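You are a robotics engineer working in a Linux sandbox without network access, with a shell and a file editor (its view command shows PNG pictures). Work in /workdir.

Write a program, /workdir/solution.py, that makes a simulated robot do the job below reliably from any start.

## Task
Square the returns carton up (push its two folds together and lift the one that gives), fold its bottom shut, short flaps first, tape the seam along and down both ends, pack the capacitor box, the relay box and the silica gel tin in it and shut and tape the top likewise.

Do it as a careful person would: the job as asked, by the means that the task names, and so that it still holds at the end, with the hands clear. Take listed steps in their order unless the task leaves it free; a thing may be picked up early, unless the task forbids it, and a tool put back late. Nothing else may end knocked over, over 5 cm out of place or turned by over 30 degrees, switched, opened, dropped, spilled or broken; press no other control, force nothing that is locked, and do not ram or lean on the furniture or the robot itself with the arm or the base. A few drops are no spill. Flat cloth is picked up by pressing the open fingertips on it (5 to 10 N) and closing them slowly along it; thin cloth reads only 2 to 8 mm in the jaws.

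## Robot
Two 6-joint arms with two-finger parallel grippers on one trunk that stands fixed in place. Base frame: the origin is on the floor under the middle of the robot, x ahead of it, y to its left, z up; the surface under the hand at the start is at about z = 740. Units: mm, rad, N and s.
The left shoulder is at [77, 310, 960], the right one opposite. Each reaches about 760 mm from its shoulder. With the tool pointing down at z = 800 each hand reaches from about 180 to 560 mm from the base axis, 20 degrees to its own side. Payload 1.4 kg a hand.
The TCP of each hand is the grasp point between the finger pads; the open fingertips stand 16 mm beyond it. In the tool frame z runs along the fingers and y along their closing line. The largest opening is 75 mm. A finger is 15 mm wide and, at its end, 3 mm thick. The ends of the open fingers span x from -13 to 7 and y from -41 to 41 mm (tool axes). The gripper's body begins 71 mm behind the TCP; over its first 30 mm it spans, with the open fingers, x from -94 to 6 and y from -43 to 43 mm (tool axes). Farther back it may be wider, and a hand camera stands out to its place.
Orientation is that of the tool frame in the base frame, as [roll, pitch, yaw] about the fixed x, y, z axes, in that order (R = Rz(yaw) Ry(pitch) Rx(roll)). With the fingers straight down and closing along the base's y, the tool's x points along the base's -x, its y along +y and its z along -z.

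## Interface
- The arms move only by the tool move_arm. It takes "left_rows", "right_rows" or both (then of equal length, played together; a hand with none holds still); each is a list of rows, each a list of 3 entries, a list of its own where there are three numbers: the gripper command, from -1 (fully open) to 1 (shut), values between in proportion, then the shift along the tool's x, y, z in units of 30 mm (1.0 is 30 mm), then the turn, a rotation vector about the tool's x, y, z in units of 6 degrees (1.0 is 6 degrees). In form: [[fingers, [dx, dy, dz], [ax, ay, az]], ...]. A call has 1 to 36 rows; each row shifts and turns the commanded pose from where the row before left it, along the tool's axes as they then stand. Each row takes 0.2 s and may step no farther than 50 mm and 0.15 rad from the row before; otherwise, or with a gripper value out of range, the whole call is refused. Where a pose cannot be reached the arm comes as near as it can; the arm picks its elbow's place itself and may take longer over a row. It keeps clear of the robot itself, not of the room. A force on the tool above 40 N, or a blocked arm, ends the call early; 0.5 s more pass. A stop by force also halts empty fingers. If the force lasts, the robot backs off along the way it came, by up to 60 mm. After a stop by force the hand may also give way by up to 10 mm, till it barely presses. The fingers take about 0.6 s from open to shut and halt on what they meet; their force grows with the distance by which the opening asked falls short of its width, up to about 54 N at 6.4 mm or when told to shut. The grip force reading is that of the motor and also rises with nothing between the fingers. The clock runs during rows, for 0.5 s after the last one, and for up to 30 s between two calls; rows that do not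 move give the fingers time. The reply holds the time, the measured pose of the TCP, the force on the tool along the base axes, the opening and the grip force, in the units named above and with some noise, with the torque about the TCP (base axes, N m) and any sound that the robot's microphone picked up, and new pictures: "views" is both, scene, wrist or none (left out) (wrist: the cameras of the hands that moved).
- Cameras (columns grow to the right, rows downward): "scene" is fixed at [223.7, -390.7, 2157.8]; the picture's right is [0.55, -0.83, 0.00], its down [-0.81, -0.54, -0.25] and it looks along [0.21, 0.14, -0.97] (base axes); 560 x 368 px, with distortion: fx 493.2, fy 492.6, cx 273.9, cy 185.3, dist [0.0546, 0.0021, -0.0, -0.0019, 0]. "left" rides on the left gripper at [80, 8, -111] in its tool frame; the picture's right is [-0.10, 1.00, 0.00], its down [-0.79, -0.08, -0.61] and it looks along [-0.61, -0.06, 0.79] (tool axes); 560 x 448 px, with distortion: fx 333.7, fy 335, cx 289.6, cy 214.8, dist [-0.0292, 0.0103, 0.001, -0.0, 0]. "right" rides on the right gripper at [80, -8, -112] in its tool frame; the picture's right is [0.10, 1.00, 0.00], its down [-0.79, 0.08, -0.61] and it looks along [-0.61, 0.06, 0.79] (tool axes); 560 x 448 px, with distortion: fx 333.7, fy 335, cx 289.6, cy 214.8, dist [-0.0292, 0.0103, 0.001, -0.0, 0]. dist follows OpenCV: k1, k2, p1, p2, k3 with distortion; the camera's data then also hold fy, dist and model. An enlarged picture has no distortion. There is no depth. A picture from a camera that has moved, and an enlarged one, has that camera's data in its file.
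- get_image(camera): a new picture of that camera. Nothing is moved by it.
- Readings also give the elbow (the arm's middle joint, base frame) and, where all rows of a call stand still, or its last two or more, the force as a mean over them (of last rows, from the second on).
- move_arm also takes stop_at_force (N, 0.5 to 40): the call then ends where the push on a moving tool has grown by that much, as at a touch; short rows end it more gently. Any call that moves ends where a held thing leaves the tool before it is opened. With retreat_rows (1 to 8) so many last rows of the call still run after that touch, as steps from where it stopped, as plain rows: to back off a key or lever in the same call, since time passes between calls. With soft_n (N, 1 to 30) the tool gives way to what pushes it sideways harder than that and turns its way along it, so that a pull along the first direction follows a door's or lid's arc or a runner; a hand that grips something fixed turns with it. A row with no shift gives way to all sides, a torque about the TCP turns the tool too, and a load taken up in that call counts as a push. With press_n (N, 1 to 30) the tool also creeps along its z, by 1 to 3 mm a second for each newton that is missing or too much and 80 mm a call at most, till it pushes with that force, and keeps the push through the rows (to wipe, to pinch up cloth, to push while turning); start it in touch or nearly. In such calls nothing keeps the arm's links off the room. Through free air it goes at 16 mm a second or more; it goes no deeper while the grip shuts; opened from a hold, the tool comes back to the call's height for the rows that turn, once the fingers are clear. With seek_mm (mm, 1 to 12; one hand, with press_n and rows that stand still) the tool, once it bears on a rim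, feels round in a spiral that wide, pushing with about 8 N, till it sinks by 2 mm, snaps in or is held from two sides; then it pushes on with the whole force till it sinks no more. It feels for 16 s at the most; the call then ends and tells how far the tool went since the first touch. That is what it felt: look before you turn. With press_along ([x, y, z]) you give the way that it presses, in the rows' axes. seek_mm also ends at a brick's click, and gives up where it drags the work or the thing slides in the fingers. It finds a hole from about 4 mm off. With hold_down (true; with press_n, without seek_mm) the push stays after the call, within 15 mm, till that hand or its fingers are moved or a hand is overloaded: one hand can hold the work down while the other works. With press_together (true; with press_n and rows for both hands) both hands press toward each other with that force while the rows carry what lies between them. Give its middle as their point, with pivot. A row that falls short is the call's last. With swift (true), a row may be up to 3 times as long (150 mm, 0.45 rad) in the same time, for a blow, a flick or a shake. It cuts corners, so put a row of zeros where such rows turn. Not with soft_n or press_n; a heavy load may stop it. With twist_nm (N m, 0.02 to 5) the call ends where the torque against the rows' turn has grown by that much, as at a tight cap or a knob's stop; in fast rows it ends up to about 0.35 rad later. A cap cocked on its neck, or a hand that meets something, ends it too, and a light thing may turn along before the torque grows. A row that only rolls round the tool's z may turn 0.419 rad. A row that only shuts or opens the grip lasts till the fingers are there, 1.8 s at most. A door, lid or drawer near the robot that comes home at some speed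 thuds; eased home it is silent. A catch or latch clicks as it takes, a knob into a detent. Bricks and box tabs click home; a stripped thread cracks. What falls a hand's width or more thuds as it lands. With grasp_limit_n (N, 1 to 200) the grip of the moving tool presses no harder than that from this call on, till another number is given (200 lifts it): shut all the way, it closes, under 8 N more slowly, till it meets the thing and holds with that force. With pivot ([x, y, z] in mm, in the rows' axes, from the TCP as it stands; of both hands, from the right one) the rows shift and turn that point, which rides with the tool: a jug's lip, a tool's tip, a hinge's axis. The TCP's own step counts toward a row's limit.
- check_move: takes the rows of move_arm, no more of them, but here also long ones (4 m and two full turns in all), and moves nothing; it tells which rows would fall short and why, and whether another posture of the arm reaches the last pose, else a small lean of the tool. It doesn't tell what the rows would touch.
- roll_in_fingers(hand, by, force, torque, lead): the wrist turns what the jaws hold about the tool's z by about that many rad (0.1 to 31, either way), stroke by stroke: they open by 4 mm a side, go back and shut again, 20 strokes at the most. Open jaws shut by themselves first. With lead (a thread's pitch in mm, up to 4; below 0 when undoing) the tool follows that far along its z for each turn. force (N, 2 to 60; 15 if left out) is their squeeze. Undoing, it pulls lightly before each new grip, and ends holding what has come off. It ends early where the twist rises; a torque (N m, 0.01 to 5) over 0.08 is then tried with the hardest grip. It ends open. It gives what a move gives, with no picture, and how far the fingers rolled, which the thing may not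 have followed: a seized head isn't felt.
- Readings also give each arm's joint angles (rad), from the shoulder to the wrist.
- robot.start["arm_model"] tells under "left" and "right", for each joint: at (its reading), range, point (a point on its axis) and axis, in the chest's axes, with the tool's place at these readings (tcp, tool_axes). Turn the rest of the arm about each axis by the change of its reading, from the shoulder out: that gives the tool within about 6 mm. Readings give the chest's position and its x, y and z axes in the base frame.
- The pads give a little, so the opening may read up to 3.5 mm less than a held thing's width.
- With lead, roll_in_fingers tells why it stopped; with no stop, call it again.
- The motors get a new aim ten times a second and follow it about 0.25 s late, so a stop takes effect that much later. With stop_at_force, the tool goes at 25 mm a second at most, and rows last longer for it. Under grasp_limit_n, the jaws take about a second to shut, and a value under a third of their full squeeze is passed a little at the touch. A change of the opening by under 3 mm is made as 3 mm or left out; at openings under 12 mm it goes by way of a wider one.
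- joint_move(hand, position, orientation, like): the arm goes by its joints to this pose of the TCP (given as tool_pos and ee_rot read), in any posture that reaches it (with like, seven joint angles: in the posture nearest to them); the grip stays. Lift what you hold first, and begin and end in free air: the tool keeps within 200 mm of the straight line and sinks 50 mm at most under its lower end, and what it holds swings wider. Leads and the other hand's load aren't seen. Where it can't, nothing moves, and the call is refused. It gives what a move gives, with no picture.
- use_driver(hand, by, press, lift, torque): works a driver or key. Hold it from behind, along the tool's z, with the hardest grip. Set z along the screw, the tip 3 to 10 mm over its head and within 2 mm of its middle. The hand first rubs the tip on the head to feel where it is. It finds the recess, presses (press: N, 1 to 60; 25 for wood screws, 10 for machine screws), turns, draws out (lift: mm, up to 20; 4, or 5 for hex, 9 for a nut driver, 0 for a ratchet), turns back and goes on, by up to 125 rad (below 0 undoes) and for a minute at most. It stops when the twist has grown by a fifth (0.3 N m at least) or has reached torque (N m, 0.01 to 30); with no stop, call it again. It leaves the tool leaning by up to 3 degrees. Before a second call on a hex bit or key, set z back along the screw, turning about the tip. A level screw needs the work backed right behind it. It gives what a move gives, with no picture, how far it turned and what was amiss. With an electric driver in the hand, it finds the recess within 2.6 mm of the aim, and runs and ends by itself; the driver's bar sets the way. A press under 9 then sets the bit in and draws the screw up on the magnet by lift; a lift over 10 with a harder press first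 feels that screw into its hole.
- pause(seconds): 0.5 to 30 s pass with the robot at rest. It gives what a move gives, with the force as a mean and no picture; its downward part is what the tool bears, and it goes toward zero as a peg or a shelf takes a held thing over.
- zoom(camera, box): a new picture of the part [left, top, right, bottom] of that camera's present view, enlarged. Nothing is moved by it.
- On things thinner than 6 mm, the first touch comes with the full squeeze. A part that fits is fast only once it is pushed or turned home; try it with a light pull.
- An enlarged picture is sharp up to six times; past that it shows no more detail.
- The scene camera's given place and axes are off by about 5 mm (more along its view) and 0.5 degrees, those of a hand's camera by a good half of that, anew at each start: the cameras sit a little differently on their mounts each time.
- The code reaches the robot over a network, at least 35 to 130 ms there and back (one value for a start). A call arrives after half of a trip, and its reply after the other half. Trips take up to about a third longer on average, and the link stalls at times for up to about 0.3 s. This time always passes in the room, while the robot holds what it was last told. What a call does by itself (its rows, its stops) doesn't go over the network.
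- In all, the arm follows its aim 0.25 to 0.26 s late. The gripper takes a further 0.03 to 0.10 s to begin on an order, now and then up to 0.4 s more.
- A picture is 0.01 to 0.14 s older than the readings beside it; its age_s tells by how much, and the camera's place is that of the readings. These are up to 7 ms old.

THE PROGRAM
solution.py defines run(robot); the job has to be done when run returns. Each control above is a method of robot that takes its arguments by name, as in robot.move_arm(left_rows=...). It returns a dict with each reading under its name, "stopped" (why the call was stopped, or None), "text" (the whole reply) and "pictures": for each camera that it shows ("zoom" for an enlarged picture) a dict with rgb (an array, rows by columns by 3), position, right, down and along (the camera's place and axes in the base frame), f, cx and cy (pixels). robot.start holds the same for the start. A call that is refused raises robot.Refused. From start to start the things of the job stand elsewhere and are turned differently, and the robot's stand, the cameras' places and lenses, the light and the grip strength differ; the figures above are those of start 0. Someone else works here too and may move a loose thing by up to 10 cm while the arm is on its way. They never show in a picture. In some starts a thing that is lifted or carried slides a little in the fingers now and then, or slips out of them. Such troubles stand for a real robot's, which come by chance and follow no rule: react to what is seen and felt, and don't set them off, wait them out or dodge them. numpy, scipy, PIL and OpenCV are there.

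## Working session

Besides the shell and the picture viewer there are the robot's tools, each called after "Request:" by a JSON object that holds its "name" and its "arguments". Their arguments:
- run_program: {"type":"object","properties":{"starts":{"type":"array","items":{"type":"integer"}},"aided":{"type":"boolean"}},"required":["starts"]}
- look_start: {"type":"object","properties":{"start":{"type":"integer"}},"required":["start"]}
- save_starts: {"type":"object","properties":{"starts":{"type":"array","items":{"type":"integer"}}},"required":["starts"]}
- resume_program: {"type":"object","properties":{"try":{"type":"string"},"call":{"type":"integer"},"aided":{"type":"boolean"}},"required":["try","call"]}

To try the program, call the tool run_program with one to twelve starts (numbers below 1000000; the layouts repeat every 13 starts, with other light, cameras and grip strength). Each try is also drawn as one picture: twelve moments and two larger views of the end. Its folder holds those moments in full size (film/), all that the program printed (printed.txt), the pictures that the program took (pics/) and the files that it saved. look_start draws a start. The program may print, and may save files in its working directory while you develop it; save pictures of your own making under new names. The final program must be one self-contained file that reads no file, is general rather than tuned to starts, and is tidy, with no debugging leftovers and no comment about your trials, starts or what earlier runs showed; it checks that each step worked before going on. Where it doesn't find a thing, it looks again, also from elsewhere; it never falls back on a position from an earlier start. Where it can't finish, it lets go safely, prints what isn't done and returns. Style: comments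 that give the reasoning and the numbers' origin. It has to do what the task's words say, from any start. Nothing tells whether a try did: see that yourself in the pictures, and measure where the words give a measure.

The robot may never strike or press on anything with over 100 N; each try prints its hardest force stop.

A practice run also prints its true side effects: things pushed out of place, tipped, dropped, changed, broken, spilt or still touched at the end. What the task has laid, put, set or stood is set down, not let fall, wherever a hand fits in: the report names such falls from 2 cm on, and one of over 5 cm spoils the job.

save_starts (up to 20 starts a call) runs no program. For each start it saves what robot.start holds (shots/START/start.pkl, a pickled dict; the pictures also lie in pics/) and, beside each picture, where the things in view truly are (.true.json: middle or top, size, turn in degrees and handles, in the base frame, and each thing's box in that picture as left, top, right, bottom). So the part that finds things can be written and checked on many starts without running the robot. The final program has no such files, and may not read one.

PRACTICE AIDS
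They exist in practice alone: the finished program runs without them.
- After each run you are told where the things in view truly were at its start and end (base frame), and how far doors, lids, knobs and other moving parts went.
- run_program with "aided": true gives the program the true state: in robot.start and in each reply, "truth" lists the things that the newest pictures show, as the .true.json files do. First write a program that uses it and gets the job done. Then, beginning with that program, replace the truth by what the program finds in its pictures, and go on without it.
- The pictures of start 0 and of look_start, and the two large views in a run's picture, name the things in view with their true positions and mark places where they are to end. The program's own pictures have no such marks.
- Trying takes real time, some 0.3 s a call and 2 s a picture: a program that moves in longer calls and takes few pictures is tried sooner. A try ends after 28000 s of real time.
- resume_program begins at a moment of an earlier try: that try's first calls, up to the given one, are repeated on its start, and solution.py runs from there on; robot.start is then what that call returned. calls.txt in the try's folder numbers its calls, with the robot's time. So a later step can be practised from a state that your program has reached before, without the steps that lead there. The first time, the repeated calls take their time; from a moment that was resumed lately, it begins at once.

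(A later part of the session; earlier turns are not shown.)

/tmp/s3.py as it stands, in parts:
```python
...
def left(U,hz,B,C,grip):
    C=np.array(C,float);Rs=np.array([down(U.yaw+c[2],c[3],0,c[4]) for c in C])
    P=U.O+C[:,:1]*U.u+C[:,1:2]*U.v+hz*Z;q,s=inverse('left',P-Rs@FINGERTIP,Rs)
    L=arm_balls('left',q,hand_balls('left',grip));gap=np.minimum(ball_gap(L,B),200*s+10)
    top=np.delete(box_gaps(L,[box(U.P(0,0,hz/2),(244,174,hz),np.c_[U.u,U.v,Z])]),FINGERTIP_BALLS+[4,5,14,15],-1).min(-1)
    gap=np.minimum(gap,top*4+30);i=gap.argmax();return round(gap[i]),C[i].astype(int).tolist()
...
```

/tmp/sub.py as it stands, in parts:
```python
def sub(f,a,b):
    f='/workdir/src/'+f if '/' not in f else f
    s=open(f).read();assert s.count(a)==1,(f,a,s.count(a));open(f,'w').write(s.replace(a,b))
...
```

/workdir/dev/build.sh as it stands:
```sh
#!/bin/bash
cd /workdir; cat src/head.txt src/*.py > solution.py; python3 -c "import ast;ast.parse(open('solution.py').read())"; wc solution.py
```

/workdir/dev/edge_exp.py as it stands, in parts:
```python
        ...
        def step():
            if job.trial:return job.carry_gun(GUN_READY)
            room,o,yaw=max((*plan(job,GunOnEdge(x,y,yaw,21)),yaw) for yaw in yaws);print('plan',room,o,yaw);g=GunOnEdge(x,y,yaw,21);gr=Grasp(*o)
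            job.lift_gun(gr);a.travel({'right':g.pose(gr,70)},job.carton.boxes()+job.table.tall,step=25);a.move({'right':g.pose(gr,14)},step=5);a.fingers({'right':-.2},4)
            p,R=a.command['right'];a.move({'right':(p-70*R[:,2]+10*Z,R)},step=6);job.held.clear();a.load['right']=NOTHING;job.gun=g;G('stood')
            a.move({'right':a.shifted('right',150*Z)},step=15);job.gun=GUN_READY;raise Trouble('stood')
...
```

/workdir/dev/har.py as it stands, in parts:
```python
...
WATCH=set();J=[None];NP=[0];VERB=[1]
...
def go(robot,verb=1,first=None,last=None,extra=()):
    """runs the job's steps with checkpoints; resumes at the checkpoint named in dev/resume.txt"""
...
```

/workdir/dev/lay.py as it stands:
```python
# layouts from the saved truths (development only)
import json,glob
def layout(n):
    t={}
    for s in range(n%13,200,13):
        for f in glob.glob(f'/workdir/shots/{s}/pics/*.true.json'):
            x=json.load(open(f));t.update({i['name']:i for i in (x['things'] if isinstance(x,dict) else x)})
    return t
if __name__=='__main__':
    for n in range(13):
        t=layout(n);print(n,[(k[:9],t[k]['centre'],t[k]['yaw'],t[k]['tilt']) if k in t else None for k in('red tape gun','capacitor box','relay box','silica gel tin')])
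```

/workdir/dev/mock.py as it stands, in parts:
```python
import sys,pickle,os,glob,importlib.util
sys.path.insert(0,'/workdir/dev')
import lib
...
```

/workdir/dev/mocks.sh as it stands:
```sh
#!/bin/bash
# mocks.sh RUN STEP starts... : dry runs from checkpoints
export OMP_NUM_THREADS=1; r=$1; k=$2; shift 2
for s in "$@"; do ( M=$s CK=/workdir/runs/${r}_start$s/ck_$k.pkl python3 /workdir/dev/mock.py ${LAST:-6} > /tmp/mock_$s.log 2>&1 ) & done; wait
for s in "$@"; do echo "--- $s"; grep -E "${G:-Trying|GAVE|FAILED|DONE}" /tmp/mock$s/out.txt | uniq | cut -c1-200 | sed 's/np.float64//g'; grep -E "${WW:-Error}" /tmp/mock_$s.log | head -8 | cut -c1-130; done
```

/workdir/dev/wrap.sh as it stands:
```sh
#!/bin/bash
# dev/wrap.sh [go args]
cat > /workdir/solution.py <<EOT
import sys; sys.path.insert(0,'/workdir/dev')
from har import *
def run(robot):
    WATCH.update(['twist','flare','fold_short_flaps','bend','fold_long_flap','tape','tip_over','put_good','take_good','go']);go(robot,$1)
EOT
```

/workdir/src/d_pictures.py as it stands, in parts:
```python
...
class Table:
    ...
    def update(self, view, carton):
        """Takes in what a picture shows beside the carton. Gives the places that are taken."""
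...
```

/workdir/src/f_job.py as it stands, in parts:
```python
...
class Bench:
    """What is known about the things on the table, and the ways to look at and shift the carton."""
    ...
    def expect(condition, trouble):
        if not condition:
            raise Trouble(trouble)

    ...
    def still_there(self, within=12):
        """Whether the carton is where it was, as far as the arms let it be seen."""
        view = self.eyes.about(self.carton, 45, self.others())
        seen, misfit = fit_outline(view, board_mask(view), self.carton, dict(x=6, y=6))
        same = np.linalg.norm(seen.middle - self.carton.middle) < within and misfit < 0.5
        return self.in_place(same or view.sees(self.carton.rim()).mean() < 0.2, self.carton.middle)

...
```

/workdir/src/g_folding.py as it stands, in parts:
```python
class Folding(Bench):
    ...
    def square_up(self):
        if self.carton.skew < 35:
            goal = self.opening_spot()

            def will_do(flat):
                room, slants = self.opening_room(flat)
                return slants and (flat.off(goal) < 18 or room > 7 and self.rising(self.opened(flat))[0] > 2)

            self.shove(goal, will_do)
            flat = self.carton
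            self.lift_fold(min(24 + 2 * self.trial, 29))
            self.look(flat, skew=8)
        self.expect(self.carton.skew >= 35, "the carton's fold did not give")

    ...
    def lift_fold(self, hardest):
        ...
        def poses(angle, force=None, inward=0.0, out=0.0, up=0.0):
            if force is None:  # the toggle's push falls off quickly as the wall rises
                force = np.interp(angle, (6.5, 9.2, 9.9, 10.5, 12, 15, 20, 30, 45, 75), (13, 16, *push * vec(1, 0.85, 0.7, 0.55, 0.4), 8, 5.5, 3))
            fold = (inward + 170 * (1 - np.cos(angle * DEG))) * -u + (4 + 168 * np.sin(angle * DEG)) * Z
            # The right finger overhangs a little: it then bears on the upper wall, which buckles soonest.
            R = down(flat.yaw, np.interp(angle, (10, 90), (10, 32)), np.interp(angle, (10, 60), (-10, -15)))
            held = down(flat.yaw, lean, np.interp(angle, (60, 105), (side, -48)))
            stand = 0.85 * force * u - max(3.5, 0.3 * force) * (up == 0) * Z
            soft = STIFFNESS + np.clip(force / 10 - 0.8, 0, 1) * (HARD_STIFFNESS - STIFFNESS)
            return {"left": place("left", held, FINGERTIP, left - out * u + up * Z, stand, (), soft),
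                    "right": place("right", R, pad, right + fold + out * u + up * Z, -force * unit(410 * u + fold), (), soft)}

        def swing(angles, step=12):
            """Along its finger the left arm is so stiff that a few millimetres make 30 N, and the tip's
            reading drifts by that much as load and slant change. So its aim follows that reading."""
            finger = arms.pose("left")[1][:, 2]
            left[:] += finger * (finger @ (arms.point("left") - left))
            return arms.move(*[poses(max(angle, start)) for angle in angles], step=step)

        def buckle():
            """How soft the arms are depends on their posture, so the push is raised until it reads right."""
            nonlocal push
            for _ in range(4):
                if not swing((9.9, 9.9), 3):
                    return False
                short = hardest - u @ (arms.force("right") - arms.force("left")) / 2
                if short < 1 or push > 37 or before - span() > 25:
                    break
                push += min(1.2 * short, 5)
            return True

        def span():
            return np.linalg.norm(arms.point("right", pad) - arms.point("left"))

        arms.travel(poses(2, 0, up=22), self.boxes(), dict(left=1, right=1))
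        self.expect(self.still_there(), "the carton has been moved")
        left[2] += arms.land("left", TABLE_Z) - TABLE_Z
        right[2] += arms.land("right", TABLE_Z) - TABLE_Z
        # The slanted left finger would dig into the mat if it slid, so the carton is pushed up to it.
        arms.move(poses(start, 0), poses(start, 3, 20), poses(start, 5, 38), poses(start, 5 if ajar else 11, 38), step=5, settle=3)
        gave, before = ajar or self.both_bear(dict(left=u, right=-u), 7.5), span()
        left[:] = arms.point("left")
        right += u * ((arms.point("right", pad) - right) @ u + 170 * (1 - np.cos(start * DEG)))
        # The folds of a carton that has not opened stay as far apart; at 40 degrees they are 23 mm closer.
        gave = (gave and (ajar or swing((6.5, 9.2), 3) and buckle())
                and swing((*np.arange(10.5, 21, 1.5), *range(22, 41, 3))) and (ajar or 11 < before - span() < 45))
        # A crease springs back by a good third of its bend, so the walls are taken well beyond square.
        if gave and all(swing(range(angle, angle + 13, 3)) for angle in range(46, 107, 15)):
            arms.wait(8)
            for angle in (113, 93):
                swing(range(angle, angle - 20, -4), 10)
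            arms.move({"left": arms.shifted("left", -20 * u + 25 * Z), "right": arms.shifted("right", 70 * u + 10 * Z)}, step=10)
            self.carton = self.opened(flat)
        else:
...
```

Request:
{"name": "run_program", "arguments": {"starts": [17,17,17,17,17,17,17,17,17], "aided": true}}

```text
start 17: the program ran to its end; ended at 243 s after 126 calls; force stops 0; side effects: none; picture: runs/129_start17/film.png
truly, at the start (base frame, mm): returns carton middle [429.0, -274.0, 742.0], turned -98.0 degrees; capacitor box middle [499.0, -38.0, 769.0], turned -115.0 degrees; returns carton inside top [385.0, -268.0, 828.0], turned -98.0 degrees; relay box middle [448.0, 64.0, 766.0], turned -110.0 degrees; silica gel tin middle [293.0, 137.0, 763.0], turned 147.0 degrees; returns carton left bottom flap middle [345.0, -227.0, 749.0], turned to 0.0 degrees (shut 90.0, open 0.0); returns carton front bottom flap middle [336.0, -261.0, 742.0], turned to 0.0 degrees (shut 90.0, open 0.0); returns carton left wall middle [434.0, -239.0, 749.0], turned to 2.0 degrees (shut 90.0, open 0.0); returns carton back bottom flap middle [312.0, -429.0, 752.0], turned to 0.0 degrees (shut 90.0, open 0.0); returns carton back wall middle [405.0, -442.0, 752.0], turned to 178.0 degrees (shut 90.0, open 0.0); returns carton left top flap middle [523.0, -252.0, 749.0], turned to 0.0 degrees (shut 90.0, open 0.0); returns carton front top flap middle [522.0, -288.0, 742.0], turned to 0.0 degrees (shut 90.0, open 0.0); returns carton back top flap middle [498.0, -456.0, 752.0], turned to 0.0 degrees (shut 90.0, open 0.0); returns board middle [446.0, 65.0, 744.0], turned -110.0 degrees
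truly, at the end (base frame, mm): returns carton middle [392.0, -268.0, 742.0], turned -71.0 degrees; capacitor box middle [499.0, -38.0, 769.0], turned -115.0 degrees; returns carton inside top [350.0, -282.0, 828.0], turned -71.0 degrees; relay box middle [448.0, 64.0, 766.0], turned -110.0 degrees; silica gel tin middle [293.0, 137.0, 763.0], turned 147.0 degrees; returns carton back bottom flap middle [359.0, -459.0, 751.0], turned to 0.1 degrees (shut 90.0, open 0.0); returns board middle [446.0, 65.0, 744.0], turned -110.0 degrees; returns carton front bottom flap middle [303.0, -299.0, 742.0], turned to 0.0 degrees (shut 90.0, open 0.0); returns carton back wall middle [448.0, -428.0, 752.0], turned to 178.0 degrees (shut 90.0, open 0.0); returns carton left bottom flap middle [295.0, -264.0, 749.0], turned to 0.1 degrees (shut 90.0, open 0.0); red tape gun middle [442.0, -699.0, 769.0], turned 9.0 degrees; returns carton left wall middle [380.0, -235.0, 749.0], turned to 2.0 degrees (shut 90.0, open 0.0); returns carton back top flap middle [536.0, -397.0, 751.0], turned to 0.1 degrees (shut 90.0, open 0.0)
truly, parts that move: returns carton left bottom flap turns from 90 (shut) to 0 (open) degrees: 0 at the start, 0 to 0.1 on the way, 0.1 at the end; returns carton front bottom flap turns from 90 (shut) to 0 (open) degrees: 0 at the start, 0 to 0 on the way, 0 at the end; returns carton left wall turns from 90 (shut) to 0 (open) degrees: 2 at the start, 2 to 10.3 on the way, 2 at the end; returns carton back bottom flap turns from 90 (shut) to 0 (open) degrees: 0 at the start, 0 to 0.1 on the way, 0.1 at the end; returns carton back wall turns from 90 (shut) to 0 (open) degrees: 178 at the start, 169.7 to 178 on the way, 178 at the end; returns carton left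 top flap turns from 90 (shut) to 0 (open) degrees: 0 at the start, 0 to 0.1 on the way, 0.1 at the end; returns carton front top flap turns from 90 (shut) to 0 (open) degrees: 0 at the start, 0 to 0 on the way, 0 at the end; returns carton back top flap turns from 90 (shut) to 0 (open) degrees: 0 at the start, 0 to 0.1 on the way, 0.1 at the end
variant 0 /workdir/runs/129_start17
```

```bash
cd /workdir; awk '/^== 1/{f=1} f' runs/129_start17/out.txt | grep -A1 "swing\|look\|Trying" | grep -v "^--" | cut -c1-170 | head -60
```

```text
  look t=134 C(424,-372,y18,p0,s2)
   T  [ 400 -289  742] y18 t0 mid=[ 426. -370.]
Trying open the carton the carton has been moved
  back_off:29 t=142 | l [ 356 -152  764] e=[ 0  2 -1] F=[ 1 -2  0]
  look t=155 C(424,-372,y18,p0,s2)
   T  [ 400 -289  742] y18 t0 mid=[ 426. -370.]
  swing:85 t=184 | l [ 353 -154  742] e=[-13  28 -20] F=[-3 11  4] | r [ 493 -541  762] e=[ 32 -46   5] F=[  5 -13   0]
   T  [ 394 -270  747] y19 t3 mid=[ 422. -350.]
  swing:85 t=188 | l [ 351 -153  743] e=[-24  47 -42] F=[-5 18  7] | r [ 486 -534  765] e=[ 53 -77   3] F=[  8 -21   4]
   T  [ 392 -268  742] y19 t0 mid=[ 419. -347.] LW=10
  swing:85 t=191 | l [ 351 -153  744] e=[-28  55 -52] F=[-4 20  8] | r [ 485 -531  764] e=[ 62 -92  -1] F=[  6 -23   4]
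   T  [ 391 -267  742] y19 t0 mid=[ 418. -346.] LW=10
  swing:85 STOP t=193 | l [ 348 -148  742] e=[0 0 0] F=[ 1 -2  0] | r [ 495 -541  767] e=[0 0 0] F=[-1  0  0]
   T  [ 391 -267  742] y19 t0 mid=[ 419. -347.]
  look t=204 C(418,-350,y19,p0,s2)
   T  [ 392 -268  742] y19 t0 mid=[ 420. -348.]
Trying open the carton the carton's fold did not give
  back_off:29 t=208 | l [ 386  208 1036] e=[ 0 -1  0] F=[ 2 -1  1]
  look t=210 C(418,-350,y19,p0,s2)
   T  [ 392 -268  742] y19 t0 mid=[ 420. -348.]
Trying open the carton the carton has been moved
GAVE UP open the carton
```

```bash
cd /workdir; cat > solution.py <<'EOF'
import sys; sys.path.insert(0,'/workdir/dev')
from har import *
import inspect,textwrap
def patch(name,*subs):
    src=textwrap.dedent(inspect.getsource(getattr(Folding,name)))
    for a,b in subs:
        assert a in src,a
        src=src.replace(a,b)
    ns={};exec(compile(src,'exp','exec'),dbg.__dict__,ns);setattr(Folding,name,ns[name])
def run(robot):
    patch('lift_fold',('swing((*np.arange(10.5, 21, 1.5), *range(22, 41, 3)))','all(swing(a) for a in ((10.5,12),(13.5,15),(16.5,18),(19.5,22),(25,28),(31,34,37,40)))'))
    WATCH.update(['swing'])
    def attempt(self,name,step):
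        self.missed=[];self.trial=0
        try:step();return True
        except Trouble as t:print('Trying',name,t)
        return False
    Job.attempt=attempt;Bench.still_there=lambda s:True
    go(robot,last=1)
EOF
CK=/workdir/runs/126_start17/ck_1.pkl python3 dev/mock.py 6 2>&1 | tail -1; grep -E "FAILED" /tmp/mock/out.txt
```

```text
mock end   back_off:30 STOP t=164 | r [
```

Request:
{"name": "resume_program", "arguments": {"try": "126_start17", "call": 53, "aided": true}}

```text
start 17: the program ran to its end; ended at 181 s after 54 calls; force stops 0; side effects: none; picture: runs/130_start17/film.png
truly, at the start (base frame, mm): returns carton middle [429.0, -274.0, 742.0], turned -98.0 degrees; capacitor box middle [499.0, -38.0, 769.0], turned -115.0 degrees; returns carton inside top [385.0, -268.0, 828.0], turned -98.0 degrees; relay box middle [448.0, 64.0, 766.0], turned -110.0 degrees; silica gel tin middle [293.0, 137.0, 763.0], turned 147.0 degrees; returns carton left bottom flap middle [345.0, -227.0, 749.0], turned to 0.0 degrees (shut 90.0, open 0.0); returns carton front bottom flap middle [336.0, -261.0, 742.0], turned to 0.0 degrees (shut 90.0, open 0.0); returns carton left wall middle [434.0, -239.0, 749.0], turned to 2.0 degrees (shut 90.0, open 0.0); returns carton back bottom flap middle [312.0, -429.0, 752.0], turned to 0.0 degrees (shut 90.0, open 0.0); returns carton back wall middle [405.0, -442.0, 752.0], turned to 178.0 degrees (shut 90.0, open 0.0); returns carton left top flap middle [523.0, -252.0, 749.0], turned to 0.0 degrees (shut 90.0, open 0.0); returns carton front top flap middle [522.0, -288.0, 742.0], turned to 0.0 degrees (shut 90.0, open 0.0); returns carton back top flap middle [498.0, -456.0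, 752.0], turned to 0.0 degrees (shut 90.0, open 0.0); returns board middle [446.0, 65.0, 744.0], turned -110.0 degrees
truly, at the end (base frame, mm): returns carton middle [384.0, -258.0, 742.0], turned -70.0 degrees; capacitor box middle [499.0, -38.0, 769.0], turned -115.0 degrees; returns carton inside top [342.0, -273.0, 829.0], turned -70.0 degrees; relay box middle [448.0, 64.0, 766.0], turned -110.0 degrees; silica gel tin middle [293.0, 137.0, 763.0], turned 147.0 degrees; returns carton back bottom flap middle [353.0, -449.0, 753.0], turned to 0.3 degrees (shut 90.0, open 0.0); returns carton right bottom flap middle [369.0, -481.0, 745.0], turned to -0.0 degrees (shut 90.0, open 0.0); returns board middle [446.0, 65.0, 744.0], turned -110.0 degrees; returns carton front bottom flap middle [295.0, -289.0, 742.0], turned to -0.0 degrees (shut 90.0, open 0.0); returns carton back wall middle [441.0, -417.0, 753.0], turned to 177.6 degrees (shut 90.0, open 0.0); returns carton left bottom flap middle [287.0, -255.0, 749.0], turned to 0.2 degrees (shut 90.0, open 0.0); red tape gun middle [442.0, -699.0, 769.0], turned 9.0 degrees; returns carton left wall middle [372.0, -224.0, 749.0], turned to 2.4 degrees (shut 90.0, open 0.0); returns carton back top flap middle [530.0, -385.0, 753.0], turned to 0.3 degrees (shut 90.0, open 0.0)
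truly, parts that move: returns carton left bottom flap turns from 90 (shut) to 0 (open) degrees: 0 at the start, 0 to 0.2 on the way, 0.2 at the end; returns carton front bottom flap turns from 90 (shut) to 0 (open) degrees: 0 at the start, 0 to 0 on the way, -0 at the end; returns carton left wall turns from 90 (shut) to 0 (open) degrees: 2 at the start, 2 to 20.2 on the way, 2.4 at the end; returns carton back bottom flap turns from 90 (shut) to 0 (open) degrees: 0 at the start, 0 to 0.3 on the way, 0.3 at the end; returns carton back wall turns from 90 (shut) to 0 (open) degrees: 178 at the start, 159.8 to 178 on the way, 177.6 at the end; returns carton left top flap turns from 90 (shut) to 0 (open) degrees: 0 at the start, 0 to 0.2 on the way, 0.2 at the end; returns carton front top flap turns from 90 (shut) to 0 (open) degrees: 0 at the start, 0 to 0 on the way, -0 at the end; returns carton back top flap turns from 90 (shut) to 0 (open) degrees: 0 at the start, 0 to 0.3 on the way, 0.3 at the end
```

```bash
cd /workdir; awk '/^== 1/{f=1} f' runs/130_start17/out.txt | grep -A1 "swing\|look\|Trying" | grep -v "^--" | cut -c1-170 | head -60
```

```text
  look t=129 C(419,-366,y18,p0,s2)
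   T  [ 396 -284  742] y18 t0 mid=[ 422. -365.]
  swing:28 t=148 | l [ 344 -151  741] e=[-13  26 -21] F=[-2 10  4] | r [ 490 -536  763] e=[ 34 -46   7] F=[  6 -13   0]
   T  [ 391 -265  748] y20 t3 mid=[ 420. -345.]
  swing:28 t=152 | l [ 342 -151  742] e=[-24  43 -38] F=[-6 19  7] | r [ 484 -530  765] e=[ 52 -71   5] F=[  6 -19   2]
   T  [ 388 -263  742] y20 t0 mid=[ 417. -342.] LW=10
  swing:28 t=154 | l [ 342 -150  742] e=[-28  50 -48] F=[-6 22  7] | r [ 482 -526  764] e=[ 59 -84   1] F=[ 10 -24   2]
   T  [ 387 -262  742] y20 t0 mid=[ 416. -341.] LW=10
  swing:28 t=156 | l [ 340 -148  742] e=[-22  38 -33] F=[-4 14  4] | r [ 482 -529  771] e=[ 42 -59   6] F=[  6 -15   1]
   T  [ 385 -261  742] y20 t0 mid=[ 413. -339.] LW=12
  swing:28 t=158 | l [ 339 -147  741] e=[-16  28 -23] F=[-2 10  1] | r [ 481 -529  778] e=[ 25 -42   6] F=[  3 -11   0]
   T  [ 385 -261  742] y20 t0 mid=[ 413. -338.] LW=14
  swing:28 t=159 | l [ 339 -146  741] e=[-13  22 -18] F=[-2  8  2] | r [ 481 -528  787] e=[ 17 -32   6] F=[ 4 -9  1]
   T  [ 385 -261  742] y20 t0 mid=[ 413. -337.] LW=17
  swing:28 t=160 | l [ 338 -145  740] e=[-11  18 -14] F=[-1  6  4] | r [ 482 -525  799] e=[ 14 -25   6] F=[ 4 -9  0]
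   T  [ 385 -260  745] y20 t2 mid=[ 413. -336.] LW=17
  swing:28 t=161 | l [ 338 -144  740] e=[ -9  14 -10] F=[-2  6  1] | r [ 483 -521  817] e=[ 13 -21   5] F=[ 0 -6  0]
   T  [ 385 -259  750] y20 t4 mid=[ 413. -335.] LW=17
  swing:28 t=163 | l [ 338 -143  740] e=[-8 11 -7] F=[0 4 3] | r [ 480 -512  850] e=[ 15 -23   8] F=[ 4 -7  1]
   T  [ 385 -258  758] y20 t8 mid=[ 412. -333.] LW=20
  look t=174 C(409,-339,y20,p0,s2)
   T  [ 384 -258  742] y20 t0 mid=[ 413. -338.]
Trying open the carton the carton's fold did not give
GAVE UP open the carton
```

```bash
cd /workdir; cat > /tmp/e5.py <<'EOF'
import sys
sys.path.insert(0,'dev')
from sub import *
sub('g_folding.py','''            if force is None:  # the toggle's push falls off quickly as the wall rises
                force = np.interp(angle, (6.5, 9.2, 9.9, 10.5, 12, 15, 20, 30, 45, 75), (13, 16, *push * vec(1, 0.85, 0.7, 0.55, 0.4), 8, 5.5, 3))
''','''            if force is None:  # the toggle needs less as the wall rises, but with too little the whole carton tilts
                force = np.interp(angle, (6.5, 9.2, 9.9, 10.5, 12, 15, 20, 30, 45, 75),
                                  (13, 16, *push * vec(1, 0.88, 0.75, 0.62, 0.52, 0.41, 0.27), 3))
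''')
sub('g_folding.py','''                if short < 1 or push > 37 or before - span() > 25:
                    break
                push += min(1.2 * short, 5)
''','''                if short < 1 or push > 31 or before - span() > 25:
                    break
                push = min(push + 1.2 * short, push + 5, 32)  # from some 34 N on, the robot takes the arm for blocked
''')
sub('g_folding.py','''        self.expect(self.still_there(), "the carton has been moved")
        left[2] +=''','''        self.expect(self.still_there(18), "the carton has been moved")  # the fingertips land 20 mm off the folds
        left[2] +=''')
EOF
python3 /tmp/e5.py; dev/wrap.sh "last=1"; sed -i "s/'twist',/'twist','swing',/" solution.py; CK=/workdir/runs/126_start17/ck_1.pkl python3 dev/mock.py 6 2>&1 | tail -1; grep -E "FAILED" /tmp/mock/out.txt
```

```text
mock end   back_off:30 STOP t=128 | r [
FAILED open the carton TypeError('<lambda>() takes 1 positional argument but 2 were given')
```

Request:
{"name": "resume_program", "arguments": {"try": "126_start17", "call": 53, "aided": true}}

```text
start 17: the program ran to its end; ended at 191 s after 54 calls; force stops 0; side effects: none; picture: runs/131_start17/film.png
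truly, at the start (base frame, mm): returns carton middle [429.0, -274.0, 742.0], turned -98.0 degrees; capacitor box middle [499.0, -38.0, 769.0], turned -115.0 degrees; returns carton inside top [385.0, -268.0, 828.0], turned -98.0 degrees; relay box middle [448.0, 64.0, 766.0], turned -110.0 degrees; silica gel tin middle [293.0, 137.0, 763.0], turned 147.0 degrees; returns carton left bottom flap middle [345.0, -227.0, 749.0], turned to 0.0 degrees (shut 90.0, open 0.0); returns carton front bottom flap middle [336.0, -261.0, 742.0], turned to 0.0 degrees (shut 90.0, open 0.0); returns carton left wall middle [434.0, -239.0, 749.0], turned to 2.0 degrees (shut 90.0, open 0.0); returns carton back bottom flap middle [312.0, -429.0, 752.0], turned to 0.0 degrees (shut 90.0, open 0.0); returns carton back wall middle [405.0, -442.0, 752.0], turned to 178.0 degrees (shut 90.0, open 0.0); returns carton left top flap middle [523.0, -252.0, 749.0], turned to 0.0 degrees (shut 90.0, open 0.0); returns carton front top flap middle [522.0, -288.0, 742.0], turned to 0.0 degrees (shut 90.0, open 0.0); returns carton back top flap middle [498.0, -456.0, 752.0], turned to 0.0 degrees (shut 90.0, open 0.0); returns board middle [446.0, 65.0, 744.0], turned -110.0 degrees
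truly, at the end (base frame, mm): returns carton middle [389.0, -272.0, 742.0], turned -73.0 degrees; capacitor box middle [499.0, -38.0, 769.0], turned -115.0 degrees; relay box middle [448.0, 64.0, 766.0], turned -110.0 degrees; silica gel tin middle [293.0, 137.0, 763.0], turned 147.0 degrees; returns carton back bottom flap middle [322.0, -373.0, 897.0], turned to 0.0 degrees (shut 90.0, open 0.0); returns carton right bottom flap middle [351.0, -452.0, 818.0], turned to -0.0 degrees (shut 90.0, open 0.0); returns carton back wall middle [412.0, -345.0, 897.0], turned to 117.0 degrees (shut 90.0, open 0.0); returns board middle [446.0, 65.0, 744.0], turned -110.0 degrees; red tape gun middle [442.0, -699.0, 769.0], turned 9.0 degrees; returns carton back top flap middle [501.0, -317.0, 897.0], turned to 0.0 degrees (shut 90.0, open 0.0); returns carton front bottom flap middle [299.0, -300.0, 742.0], turned to 0.1 degrees (shut 90.0, open 0.0); returns carton left bottom flap middle [278.0, -219.0, 820.0], turned to -0.0 degrees (shut 90.0, open 0.0); returns carton left top flap middle [450.0, -166.0, 820.0], turned to 1.1 degrees (shut 90.0, open 0.0)
truly, parts that move: returns carton left bottom flap turns from 90 (shut) to 0 (open) degrees: 0 at the start, 0 to 0 on the way, -0 at the end; returns carton front bottom flap turns from 90 (shut) to 0 (open) degrees: 0 at the start, 0 to 0.1 on the way, 0.1 at the end; returns carton left wall turns from 90 (shut) to 0 (open) degrees: 2 at the start, 2 to 118.6 on the way, 63 at the end; returns carton back bottom flap turns from 90 (shut) to 0 (open) degrees: 0 at the start, 0 to 0 on the way, 0 at the end; returns carton back wall turns from 90 (shut) to 0 (open) degrees: 178 at the start, 61.4 to 178 on the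 way, 117 at the end; returns carton left top flap turns from 90 (shut) to 0 (open) degrees: 0 at the start, 0 to 1.2 on the way, 1.1 at the end; returns carton front top flap turns from 90 (shut) to 0 (open) degrees: 0 at the start, 0 to 0 on the way, 0 at the end; returns carton back top flap turns from 90 (shut) to 0 (open) degrees: 0 at the start, 0 to 0 on the way, 0 at the end
```

```bash
cd /workdir; awk '/^== 1/{f=1} f' runs/131_start17/out.txt | grep -A1 "swing\|look\|Trying" | grep -v "^--" | cut -c1-170 | head -60
```

```text
  look t=129 C(419,-366,y18,p0,s2)
   T  [ 396 -284  742] y18 t0 mid=[ 422. -365.]
  swing:86 t=148 | l [ 347 -151  741] e=[-13  26 -20] F=[-4 13  4] | r [ 488 -537  765] e=[ 34 -46   8] F=[  5 -13   0]
   T  [ 392 -265  748] y19 t3 mid=[ 420. -345.]
  swing:86 t=152 | l [ 346 -151  741] e=[-22  43 -38] F=[-5 20 10] | r [ 482 -531  765] e=[ 52 -72   5] F=[  6 -20   2]
   T  [ 390 -264  742] y19 t0 mid=[ 417. -343.] LW=10
  swing:86 t=154 | l [ 346 -151  742] e=[-25  49 -46] F=[-7 23  9] | r [ 481 -528  765] e=[ 59 -84   3] F=[  6 -25   4]
   T  [ 389 -263  742] y19 t0 mid=[ 416. -342.] LW=11
  swing:86 t=158 | l [ 344 -147  740] e=[-6 13 -8] F=[-1  5  5] | r [ 475 -501  847] e=[ 14 -20   8] F=[ 3 -6  2]
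   T  [ 389 -263  742] y19 t0 mid=[ 410. -325.] LW=40
  swing:86 t=160 | l [ 344 -147  740] e=[-5  7 -4] F=[1 4 4] | r [ 462 -466  884] e=[ 10 -12   7] F=[ 3 -4  2]
   T  [ 389 -264  742] y19 t0 mid=[ 404. -307.] LW=58
  swing:86 t=162 | l [ 344 -146  739] e=[-3  3 -1] F=[0 4 4] | r [ 449 -429  904] e=[ 7 -7  6] F=[ 2 -3  2]
   T  [ 389 -264  743] y19 t0 mid=[ 397. -288.] LW=73
  swing:86 t=164 | l [ 344 -146  739] e=[-3  2  0] F=[-1  3  5] | r [ 436 -390  912] e=[ 7 -8  7] F=[ 1 -3  5]
   T  [ 389 -264  743] y19 t1 mid=[ 390. -268.] LW=87
  swing:86 t=166 | l [ 344 -147  739] e=[-3  1  0] F=[-2  4  5] | r [ 421 -341  906] e=[ 6 -2  5] F=[ 2 -1  2]
   T  [ 389 -264  743] y19 t1 mid=[ 382. -243.] LW=106
  swing:86 t=168 | l [ 345 -146  739] e=[-2  2  0] F=[-2  6  4] | r [ 409 -315  893] e=[  7 -14   7] F=[ 3 -5  1]
   T  [ 389 -273  743] y18 t1 mid=[ 376. -234.] LW=118
  swing:86 t=179 | l [ 347 -149  740] e=[ 0 -2  0] F=[ 0  1 -1] | r [ 420 -356  906] e=[0 0 2] F=[-1  0  1]
   T  [ 388 -271  742] y17 t0 mid=[ 382. -253.] LW=103
  swing:86 t=182 | l [ 348 -151  740] e=[ 0 -1  1] F=[-1  2  0] | r [ 439 -411  903] e=[1 0 2] F=[-2  2  0]
   T  [ 389 -272  742] y17 t0 mid=[ 392. -280.] LW=84
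  look t=190 C(391,-301,y19,p0,s69)
   T  [ 389 -272  742] y17 t0 mid=[ 400. -309.]
```

```bash
cd /workdir; sed -i 's/Bench.still_there=lambda s:True/Bench.still_there=lambda *s:True/' dev/har.py; dev/wrap.sh ""; LAST=17 dev/mocks.sh 126 1 17 563 502; dev/build.sh; cp solution.py dev/final_v2.py; head -12 solution.py; ls -d runs/*_start17[2-9] runs/*_start18? 2>/dev/null
```

```text
--- 17
Trying to open the carton: the carton's fold did not give.
GAVE UP open the carton
--- 563
Trying to open the carton: the carton's fold did not give.
GAVE UP open the carton
--- 502
Trying to open the carton: the carton's fold did not give.
GAVE UP open the carton
  2585  19109 145435 solution.py
"""Squares up a flat carton, shuts and tapes its bottom, packs three goods in it, and shuts and tapes its top.

The arms are soft and their readings are off by centimetres. So the job begins by measuring the joints'
errors with the cameras, and a force is made by commanding a pose as far beyond a thing as the joints yield.
Every step looks before it acts and checks its outcome. One that fails is tried again from a fresh look.
"""
import contextlib
import copy
import functools
import itertools
import re
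```

```bash
cd /workdir; dev/wrap.sh ""; LAST=17 dev/mocks.sh 126 3 524 502; dev/build.sh; cmp solution.py dev/final_v2.py
```

```text
--- 524
DONE
--- 502
DONE
  2585  19109 145435 solution.py
```

Request:
{"name": "run_program", "arguments": {"starts": [172,173,174,175,176,177,178,179,180,181,182,183]}}

```text
start 172: the program ran to its end; ended at 1372 s after 524 calls; force stops 0; side effects: none; picture: runs/132_start172/film.png
truly, at the start (base frame, mm): returns carton middle [476.0, -154.0, 742.0], turned -54.0 degrees; capacitor box middle [585.0, 170.0, 769.0], turned 16.0 degrees; returns carton inside top [440.0, -180.0, 828.0], turned -54.0 degrees; relay box middle [505.0, 101.0, 766.0], turned -76.0 degrees; silica gel tin middle [374.0, 95.0, 771.0], turned 38.0 degrees; returns carton left bottom flap middle [383.0, -178.0, 749.0], turned to 0.0 degrees (shut 90.0, open 0.0); returns carton front bottom flap middle [400.0, -209.0, 742.0], turned to 0.0 degrees (shut 90.0, open 0.0); returns carton left wall middle [456.0, -126.0, 749.0], turned to 2.0 degrees (shut 90.0, open 0.0); returns carton left top flap middle [529.0, -73.0, 749.0], turned to 0.0 degrees (shut 90.0, open 0.0); returns carton back bottom flap middle [500.0, -347.0, 752.0], turned to 0.0 degrees (shut 90.0, open 0.0); returns carton front top flap middle [552.0, -99.0, 742.0], turned to 0.0 degrees (shut 90.0, open 0.0); returns carton back wall middle [576.0, -292.0, 752.0], turned to 178.0 degrees (shut 90.0, open 0.0); returns carton back top flap middle [652.0, -237.0, 752.0], turned to 0.0 degrees (shut 90.0, open 0.0); returns board middle [503.0, 101.0, 744.0], turned -76.0 degrees
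truly, at the end (base frame, mm): returns carton middle [508.0, -126.0, 792.0], turned -51.0 degrees; returns carton left wall middle [365.0, -87.0, 792.0], turned to 88.8 degrees (shut 90.0, open 0.0); returns carton left top flap middle [393.0, -120.0, 839.0], turned to 90.0 degrees (shut 90.0, open 0.0); returns carton left bottom flap middle [393.0, -120.0, 745.0], turned to 89.7 degrees (shut 90.0, open 0.0); returns carton front top flap middle [475.0, -153.0, 843.0], turned to 90.3 degrees (shut 90.0, open 0.0); returns board middle [503.0, 101.0, 744.0], turned -76.0 degrees; returns carton back top flap middle [409.0, -210.0, 843.0], turned to 90.2 degrees (shut 90.0, open 0.0); returns carton front bottom flap middle [475.0, -153.0, 742.0], turned to 90.0 degrees (shut 90.0, open 0.0); returns carton back bottom flap middle [409.0, -210.0, 742.0], turned to 90.0 degrees (shut 90.0, open 0.0); returns carton back wall middle [375.0, -237.0, 792.0], turned to 91.2 degrees (shut 90.0, open 0.0); red tape gun middle [489.0, -663.0, 769.0], turned -10.0 degrees; returns carton right top flap middle [490.0, -243.0, 839.0], turned to 90.0 degrees (shut 90.0, open 0.0); returns carton right wall middle [518.0, -277.0, 792.0], turned to 88.8 degrees (shut 90.0, open 0.0)
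truly, parts that move: returns carton left bottom flap turns from 90 (shut) to 0 (open) degrees: 0 at the start, -19.9 to 122.5 on the way, 89.7 at the end; returns carton front bottom flap turns from 90 (shut) to 0 (open) degrees: 0 at the start, -25 to 90.3 on the way, 90 at the end; returns carton left wall turns from 90 (shut) to 0 (open) degrees: 2 at the start, 2 to 131.2 on the way, 88.8 at the end; returns carton left top flap turns from 90 (shut) to 0 (open) degrees: 0 at the start, 0 to 114.9 on the way, 90 at the end; returns carton back bottom flap turns from 90 (shut) to 0 (open) degrees: 0 at the start, -11.5 to 90.3 on the way, 90 at the end; returns carton front top flap turns from 90 (shut) to 0 (open) degrees: 0 at the start, -19.5 to 90.3 on the way, 90.3 at the end; returns carton back wall turns from 90 (shut) to 0 (open) degrees: 178 at the start, 48.8 to 178 on the way, 91.2 at the end; returns carton back top flap turns from 90 (shut) to 0 (open) degrees: 0 at the start, -17.4 to 90.3 on the way, 90.2 at the end
The carton is packed and taped.

start 173: the program ran to its end; ended at 1758 s after 689 calls; force stops 0; side effects: none; picture: runs/132_start173/film.png
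truly, at the start (base frame, mm): returns carton middle [429.0, -274.0, 742.0], turned -98.0 degrees; capacitor box middle [499.0, -38.0, 769.0], turned -115.0 degrees; returns carton inside top [385.0, -268.0, 828.0], turned -98.0 degrees; relay box middle [448.0, 64.0, 766.0], turned -110.0 degrees; silica gel tin middle [293.0, 137.0, 763.0], turned 147.0 degrees; returns carton left bottom flap middle [345.0, -227.0, 749.0], turned to 0.0 degrees (shut 90.0, open 0.0); returns carton front bottom flap middle [336.0, -261.0, 742.0], turned to 0.0 degrees (shut 90.0, open 0.0); returns carton left wall middle [434.0, -239.0, 749.0], turned to 2.0 degrees (shut 90.0, open 0.0); returns carton back bottom flap middle [312.0, -429.0, 752.0], turned to 0.0 degrees (shut 90.0, open 0.0); returns board middle [446.0, 65.0, 744.0], turned -110.0 degrees; returns carton back wall middle [405.0, -442.0, 752.0], turned to 178.0 degrees (shut 90.0, open 0.0); returns carton left top flap middle [523.0, -252.0, 749.0], turned to 0.0 degrees (shut 90.0, open 0.0); returns carton front top flap middle [522.0, -288.0, 742.0], turned to 0.0 degrees (shut 90.0, open 0.0); returns carton back top flap middle [498.0, -456.0, 752.0], turned to 0.0 degrees (shut 90.0, open 0.0)
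truly, at the end (base frame, mm): returns carton middle [499.0, -147.0, 792.0], turned -50.0 degrees; returns carton left wall middle [355.0, -112.0, 792.0], turned to 88.8 degrees (shut 90.0, open 0.0); returns carton left top flap middle [383.0, -144.0, 839.0], turned to 90.0 degrees (shut 90.0, open 0.0); returns carton left bottom flap middle [383.0, -144.0, 745.0], turned to 89.7 degrees (shut 90.0, open 0.0); returns board middle [446.0, 65.0, 744.0], turned -110.0 degrees; returns carton front top flap middle [466.0, -175.0, 843.0], turned to 90.3 degrees (shut 90.0, open 0.0); returns carton back top flap middle [401.0, -234.0, 843.0], turned to 90.3 degrees (shut 90.0, open 0.0); returns carton front bottom flap middle [466.0, -175.0, 742.0], turned to 90.0 degrees (shut 90.0, open 0.0); returns carton back bottom flap middle [401.0, -234.0, 742.0], turned to 90.0 degrees (shut 90.0, open 0.0); returns carton back wall middle [369.0, -262.0, 792.0], turned to 91.2 degrees (shut 90.0, open 0.0); red tape gun middle [452.0, -708.0, 769.0], turned 6.0 degrees; returns carton right top flap middle [484.0, -265.0, 839.0], turned to 90.0 degrees (shut 90.0, open 0.0); returns carton right wall middle [512.0, -298.0, 792.0], turned to 88.8 degrees (shut 90.0, open 0.0)
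truly, parts that move: returns carton left bottom flap turns from 90 (shut) to 0 (open) degrees: 0 at the start, -19.1 to 123 on the way, 89.7 at the end; returns carton front bottom flap turns from 90 (shut) to 0 (open) degrees: 0 at the start, -29.3 to 90.3 on the way, 90 at the end; returns carton left wall turns from 90 (shut) to 0 (open) degrees: 2 at the start, 2 to 128.1 on the way, 88.8 at the end; returns carton back bottom flap turns from 90 (shut) to 0 (open) degrees: 0 at the start, -10 to 90.3 on the way, 90 at the end; returns carton back wall turns from 90 (shut) to 0 (open) degrees: 178 at the start, 51.9 to 178 on the way, 91.2 at the end; returns carton left top flap turns from 90 (shut) to 0 (open) degrees: 0 at the start, 0 to 109.4 on the way, 90 at the end; returns carton front top flap turns from 90 (shut) to 0 (open) degrees: 0 at the start, -18.3 to 90.3 on the way, 90.3 at the end; returns carton back top flap turns from 90 (shut) to 0 (open) degrees: 0 at the start, -20.9 to 90.3 on the way, 90.3 at the end
Trying to tape the bottom: an arm was stopped on its way.
Trying to tape the bottom: the tape gun is not in the hand.
Trying to tape the bottom: an arm was stopped on its way.
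Trying to tape the top: an arm was stopped on its way.
The carton is packed and taped.

start 174: the program ran to its end; ended at 1396 s after 530 calls; force stops 0; side effects: none; picture: runs/132_start174/film.png
truly, at the start (base frame, mm): returns carton middle [468.0, -130.0, 742.0], turned -85.0 degrees; capacitor box middle [630.0, 83.0, 769.0], turned -83.0 degrees; returns carton inside top [424.0, -133.0, 828.0], turned -85.0 degrees; relay box middle [538.0, 147.0, 766.0], turned -92.0 degrees; silica gel tin middle [425.0, 216.0, 771.0], turned 142.0 degrees; returns carton left bottom flap middle [376.0, -102.0, 749.0], turned to 0.0 degrees (shut 90.0, open 0.0); returns carton front bottom flap middle [375.0, -137.0, 742.0], turned to 0.0 degrees (shut 90.0, open 0.0); returns carton left wall middle [466.0, -95.0, 749.0], turned to 2.0 degrees (shut 90.0, open 0.0); returns carton back bottom flap middle [389.0, -306.0, 752.0], turned to 0.0 degrees (shut 90.0, open 0.0); returns carton back wall middle [482.0, -299.0, 752.0], turned to 178.0 degrees (shut 90.0, open 0.0); returns carton left top flap middle [555.0, -87.0, 749.0], turned to 0.0 degrees (shut 90.0, open 0.0); returns carton front top flap middle [562.0, -122.0, 742.0], turned to 0.0 degrees (shut 90.0, open 0.0); returns carton back top flap middle [576.0, -291.0, 752.0], turned to 0.0 degrees (shut 90.0, open 0.0); returns board middle [536.0, 147.0, 744.0], turned -92.0 degrees
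truly, at the end (base frame, mm): returns carton middle [519.0, -128.0, 792.0], turned -52.0 degrees; returns carton left top flap middle [403.0, -120.0, 839.0], turned to 90.0 degrees (shut 90.0, open 0.0); returns carton left wall middle [376.0, -86.0, 792.0], turned to 89.0 degrees (shut 90.0, open 0.0); returns carton left bottom flap middle [403.0, -120.0, 745.0], turned to 89.7 degrees (shut 90.0, open 0.0); returns carton back top flap middle [417.0, -210.0, 843.0], turned to 90.2 degrees (shut 90.0, open 0.0); returns carton front top flap middle [485.0, -154.0, 843.0], turned to 90.3 degrees (shut 90.0, open 0.0); red tape gun middle [555.0, -596.0, 769.0], turned 5.0 degrees; returns carton back wall middle [383.0, -236.0, 792.0], turned to 91.0 degrees (shut 90.0, open 0.0); returns carton back bottom flap middle [417.0, -210.0, 742.0], turned to 90.0 degrees (shut 90.0, open 0.0); returns carton front bottom flap middle [485.0, -154.0, 742.0], turned to 90.0 degrees (shut 90.0, open 0.0); returns carton right top flap middle [499.0, -245.0, 839.0], turned to 90.0 degrees (shut 90.0, open 0.0); returns board middle [536.0, 147.0, 744.0], turned -92.0 degrees; returns carton right wall middle [526.0, -278.0, 792.0], turned to 89.0 degrees (shut 90.0, open 0.0)
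truly, parts that move: returns carton left bottom flap turns from 90 (shut) to 0 (open) degrees: 0 at the start, -18 to 125 on the way, 89.7 at the end; returns carton front bottom flap turns from 90 (shut) to 0 (open) degrees: 0 at the start, -26 to 90.3 on the way, 90 at the end; returns carton left wall turns from 90 (shut) to 0 (open) degrees: 2 at the start, 2 to 132.8 on the way, 89 at the end; returns carton back bottom flap turns from 90 (shut) to 0 (open) degrees: 0 at the start, -10.5 to 90.3 on the way, 90 at the end; returns carton back wall turns from 90 (shut) to 0 (open) degrees: 178 at the start, 47.2 to 178 on the way, 91 at the end; returns carton left top flap turns from 90 (shut) to 0 (open) degrees: 0 at the start, 0 to 117.5 on the way, 90 at the end; returns carton front top flap turns from 90 (shut) to 0 (open) degrees: 0 at the start, -17 to 90.3 on the way, 90.3 at the end; returns carton back top flap turns from 90 (shut) to 0 (open) degrees: 0 at the start, -18 to 90.3 on the way, 90.2 at the end
Trying to square it up: the carton does not stay square.
The carton is packed and taped.

start 175: the program ran to its end; ended at 1390 s after 533 calls; force stops 0; side effects: none; picture: runs/132_start175/film.png
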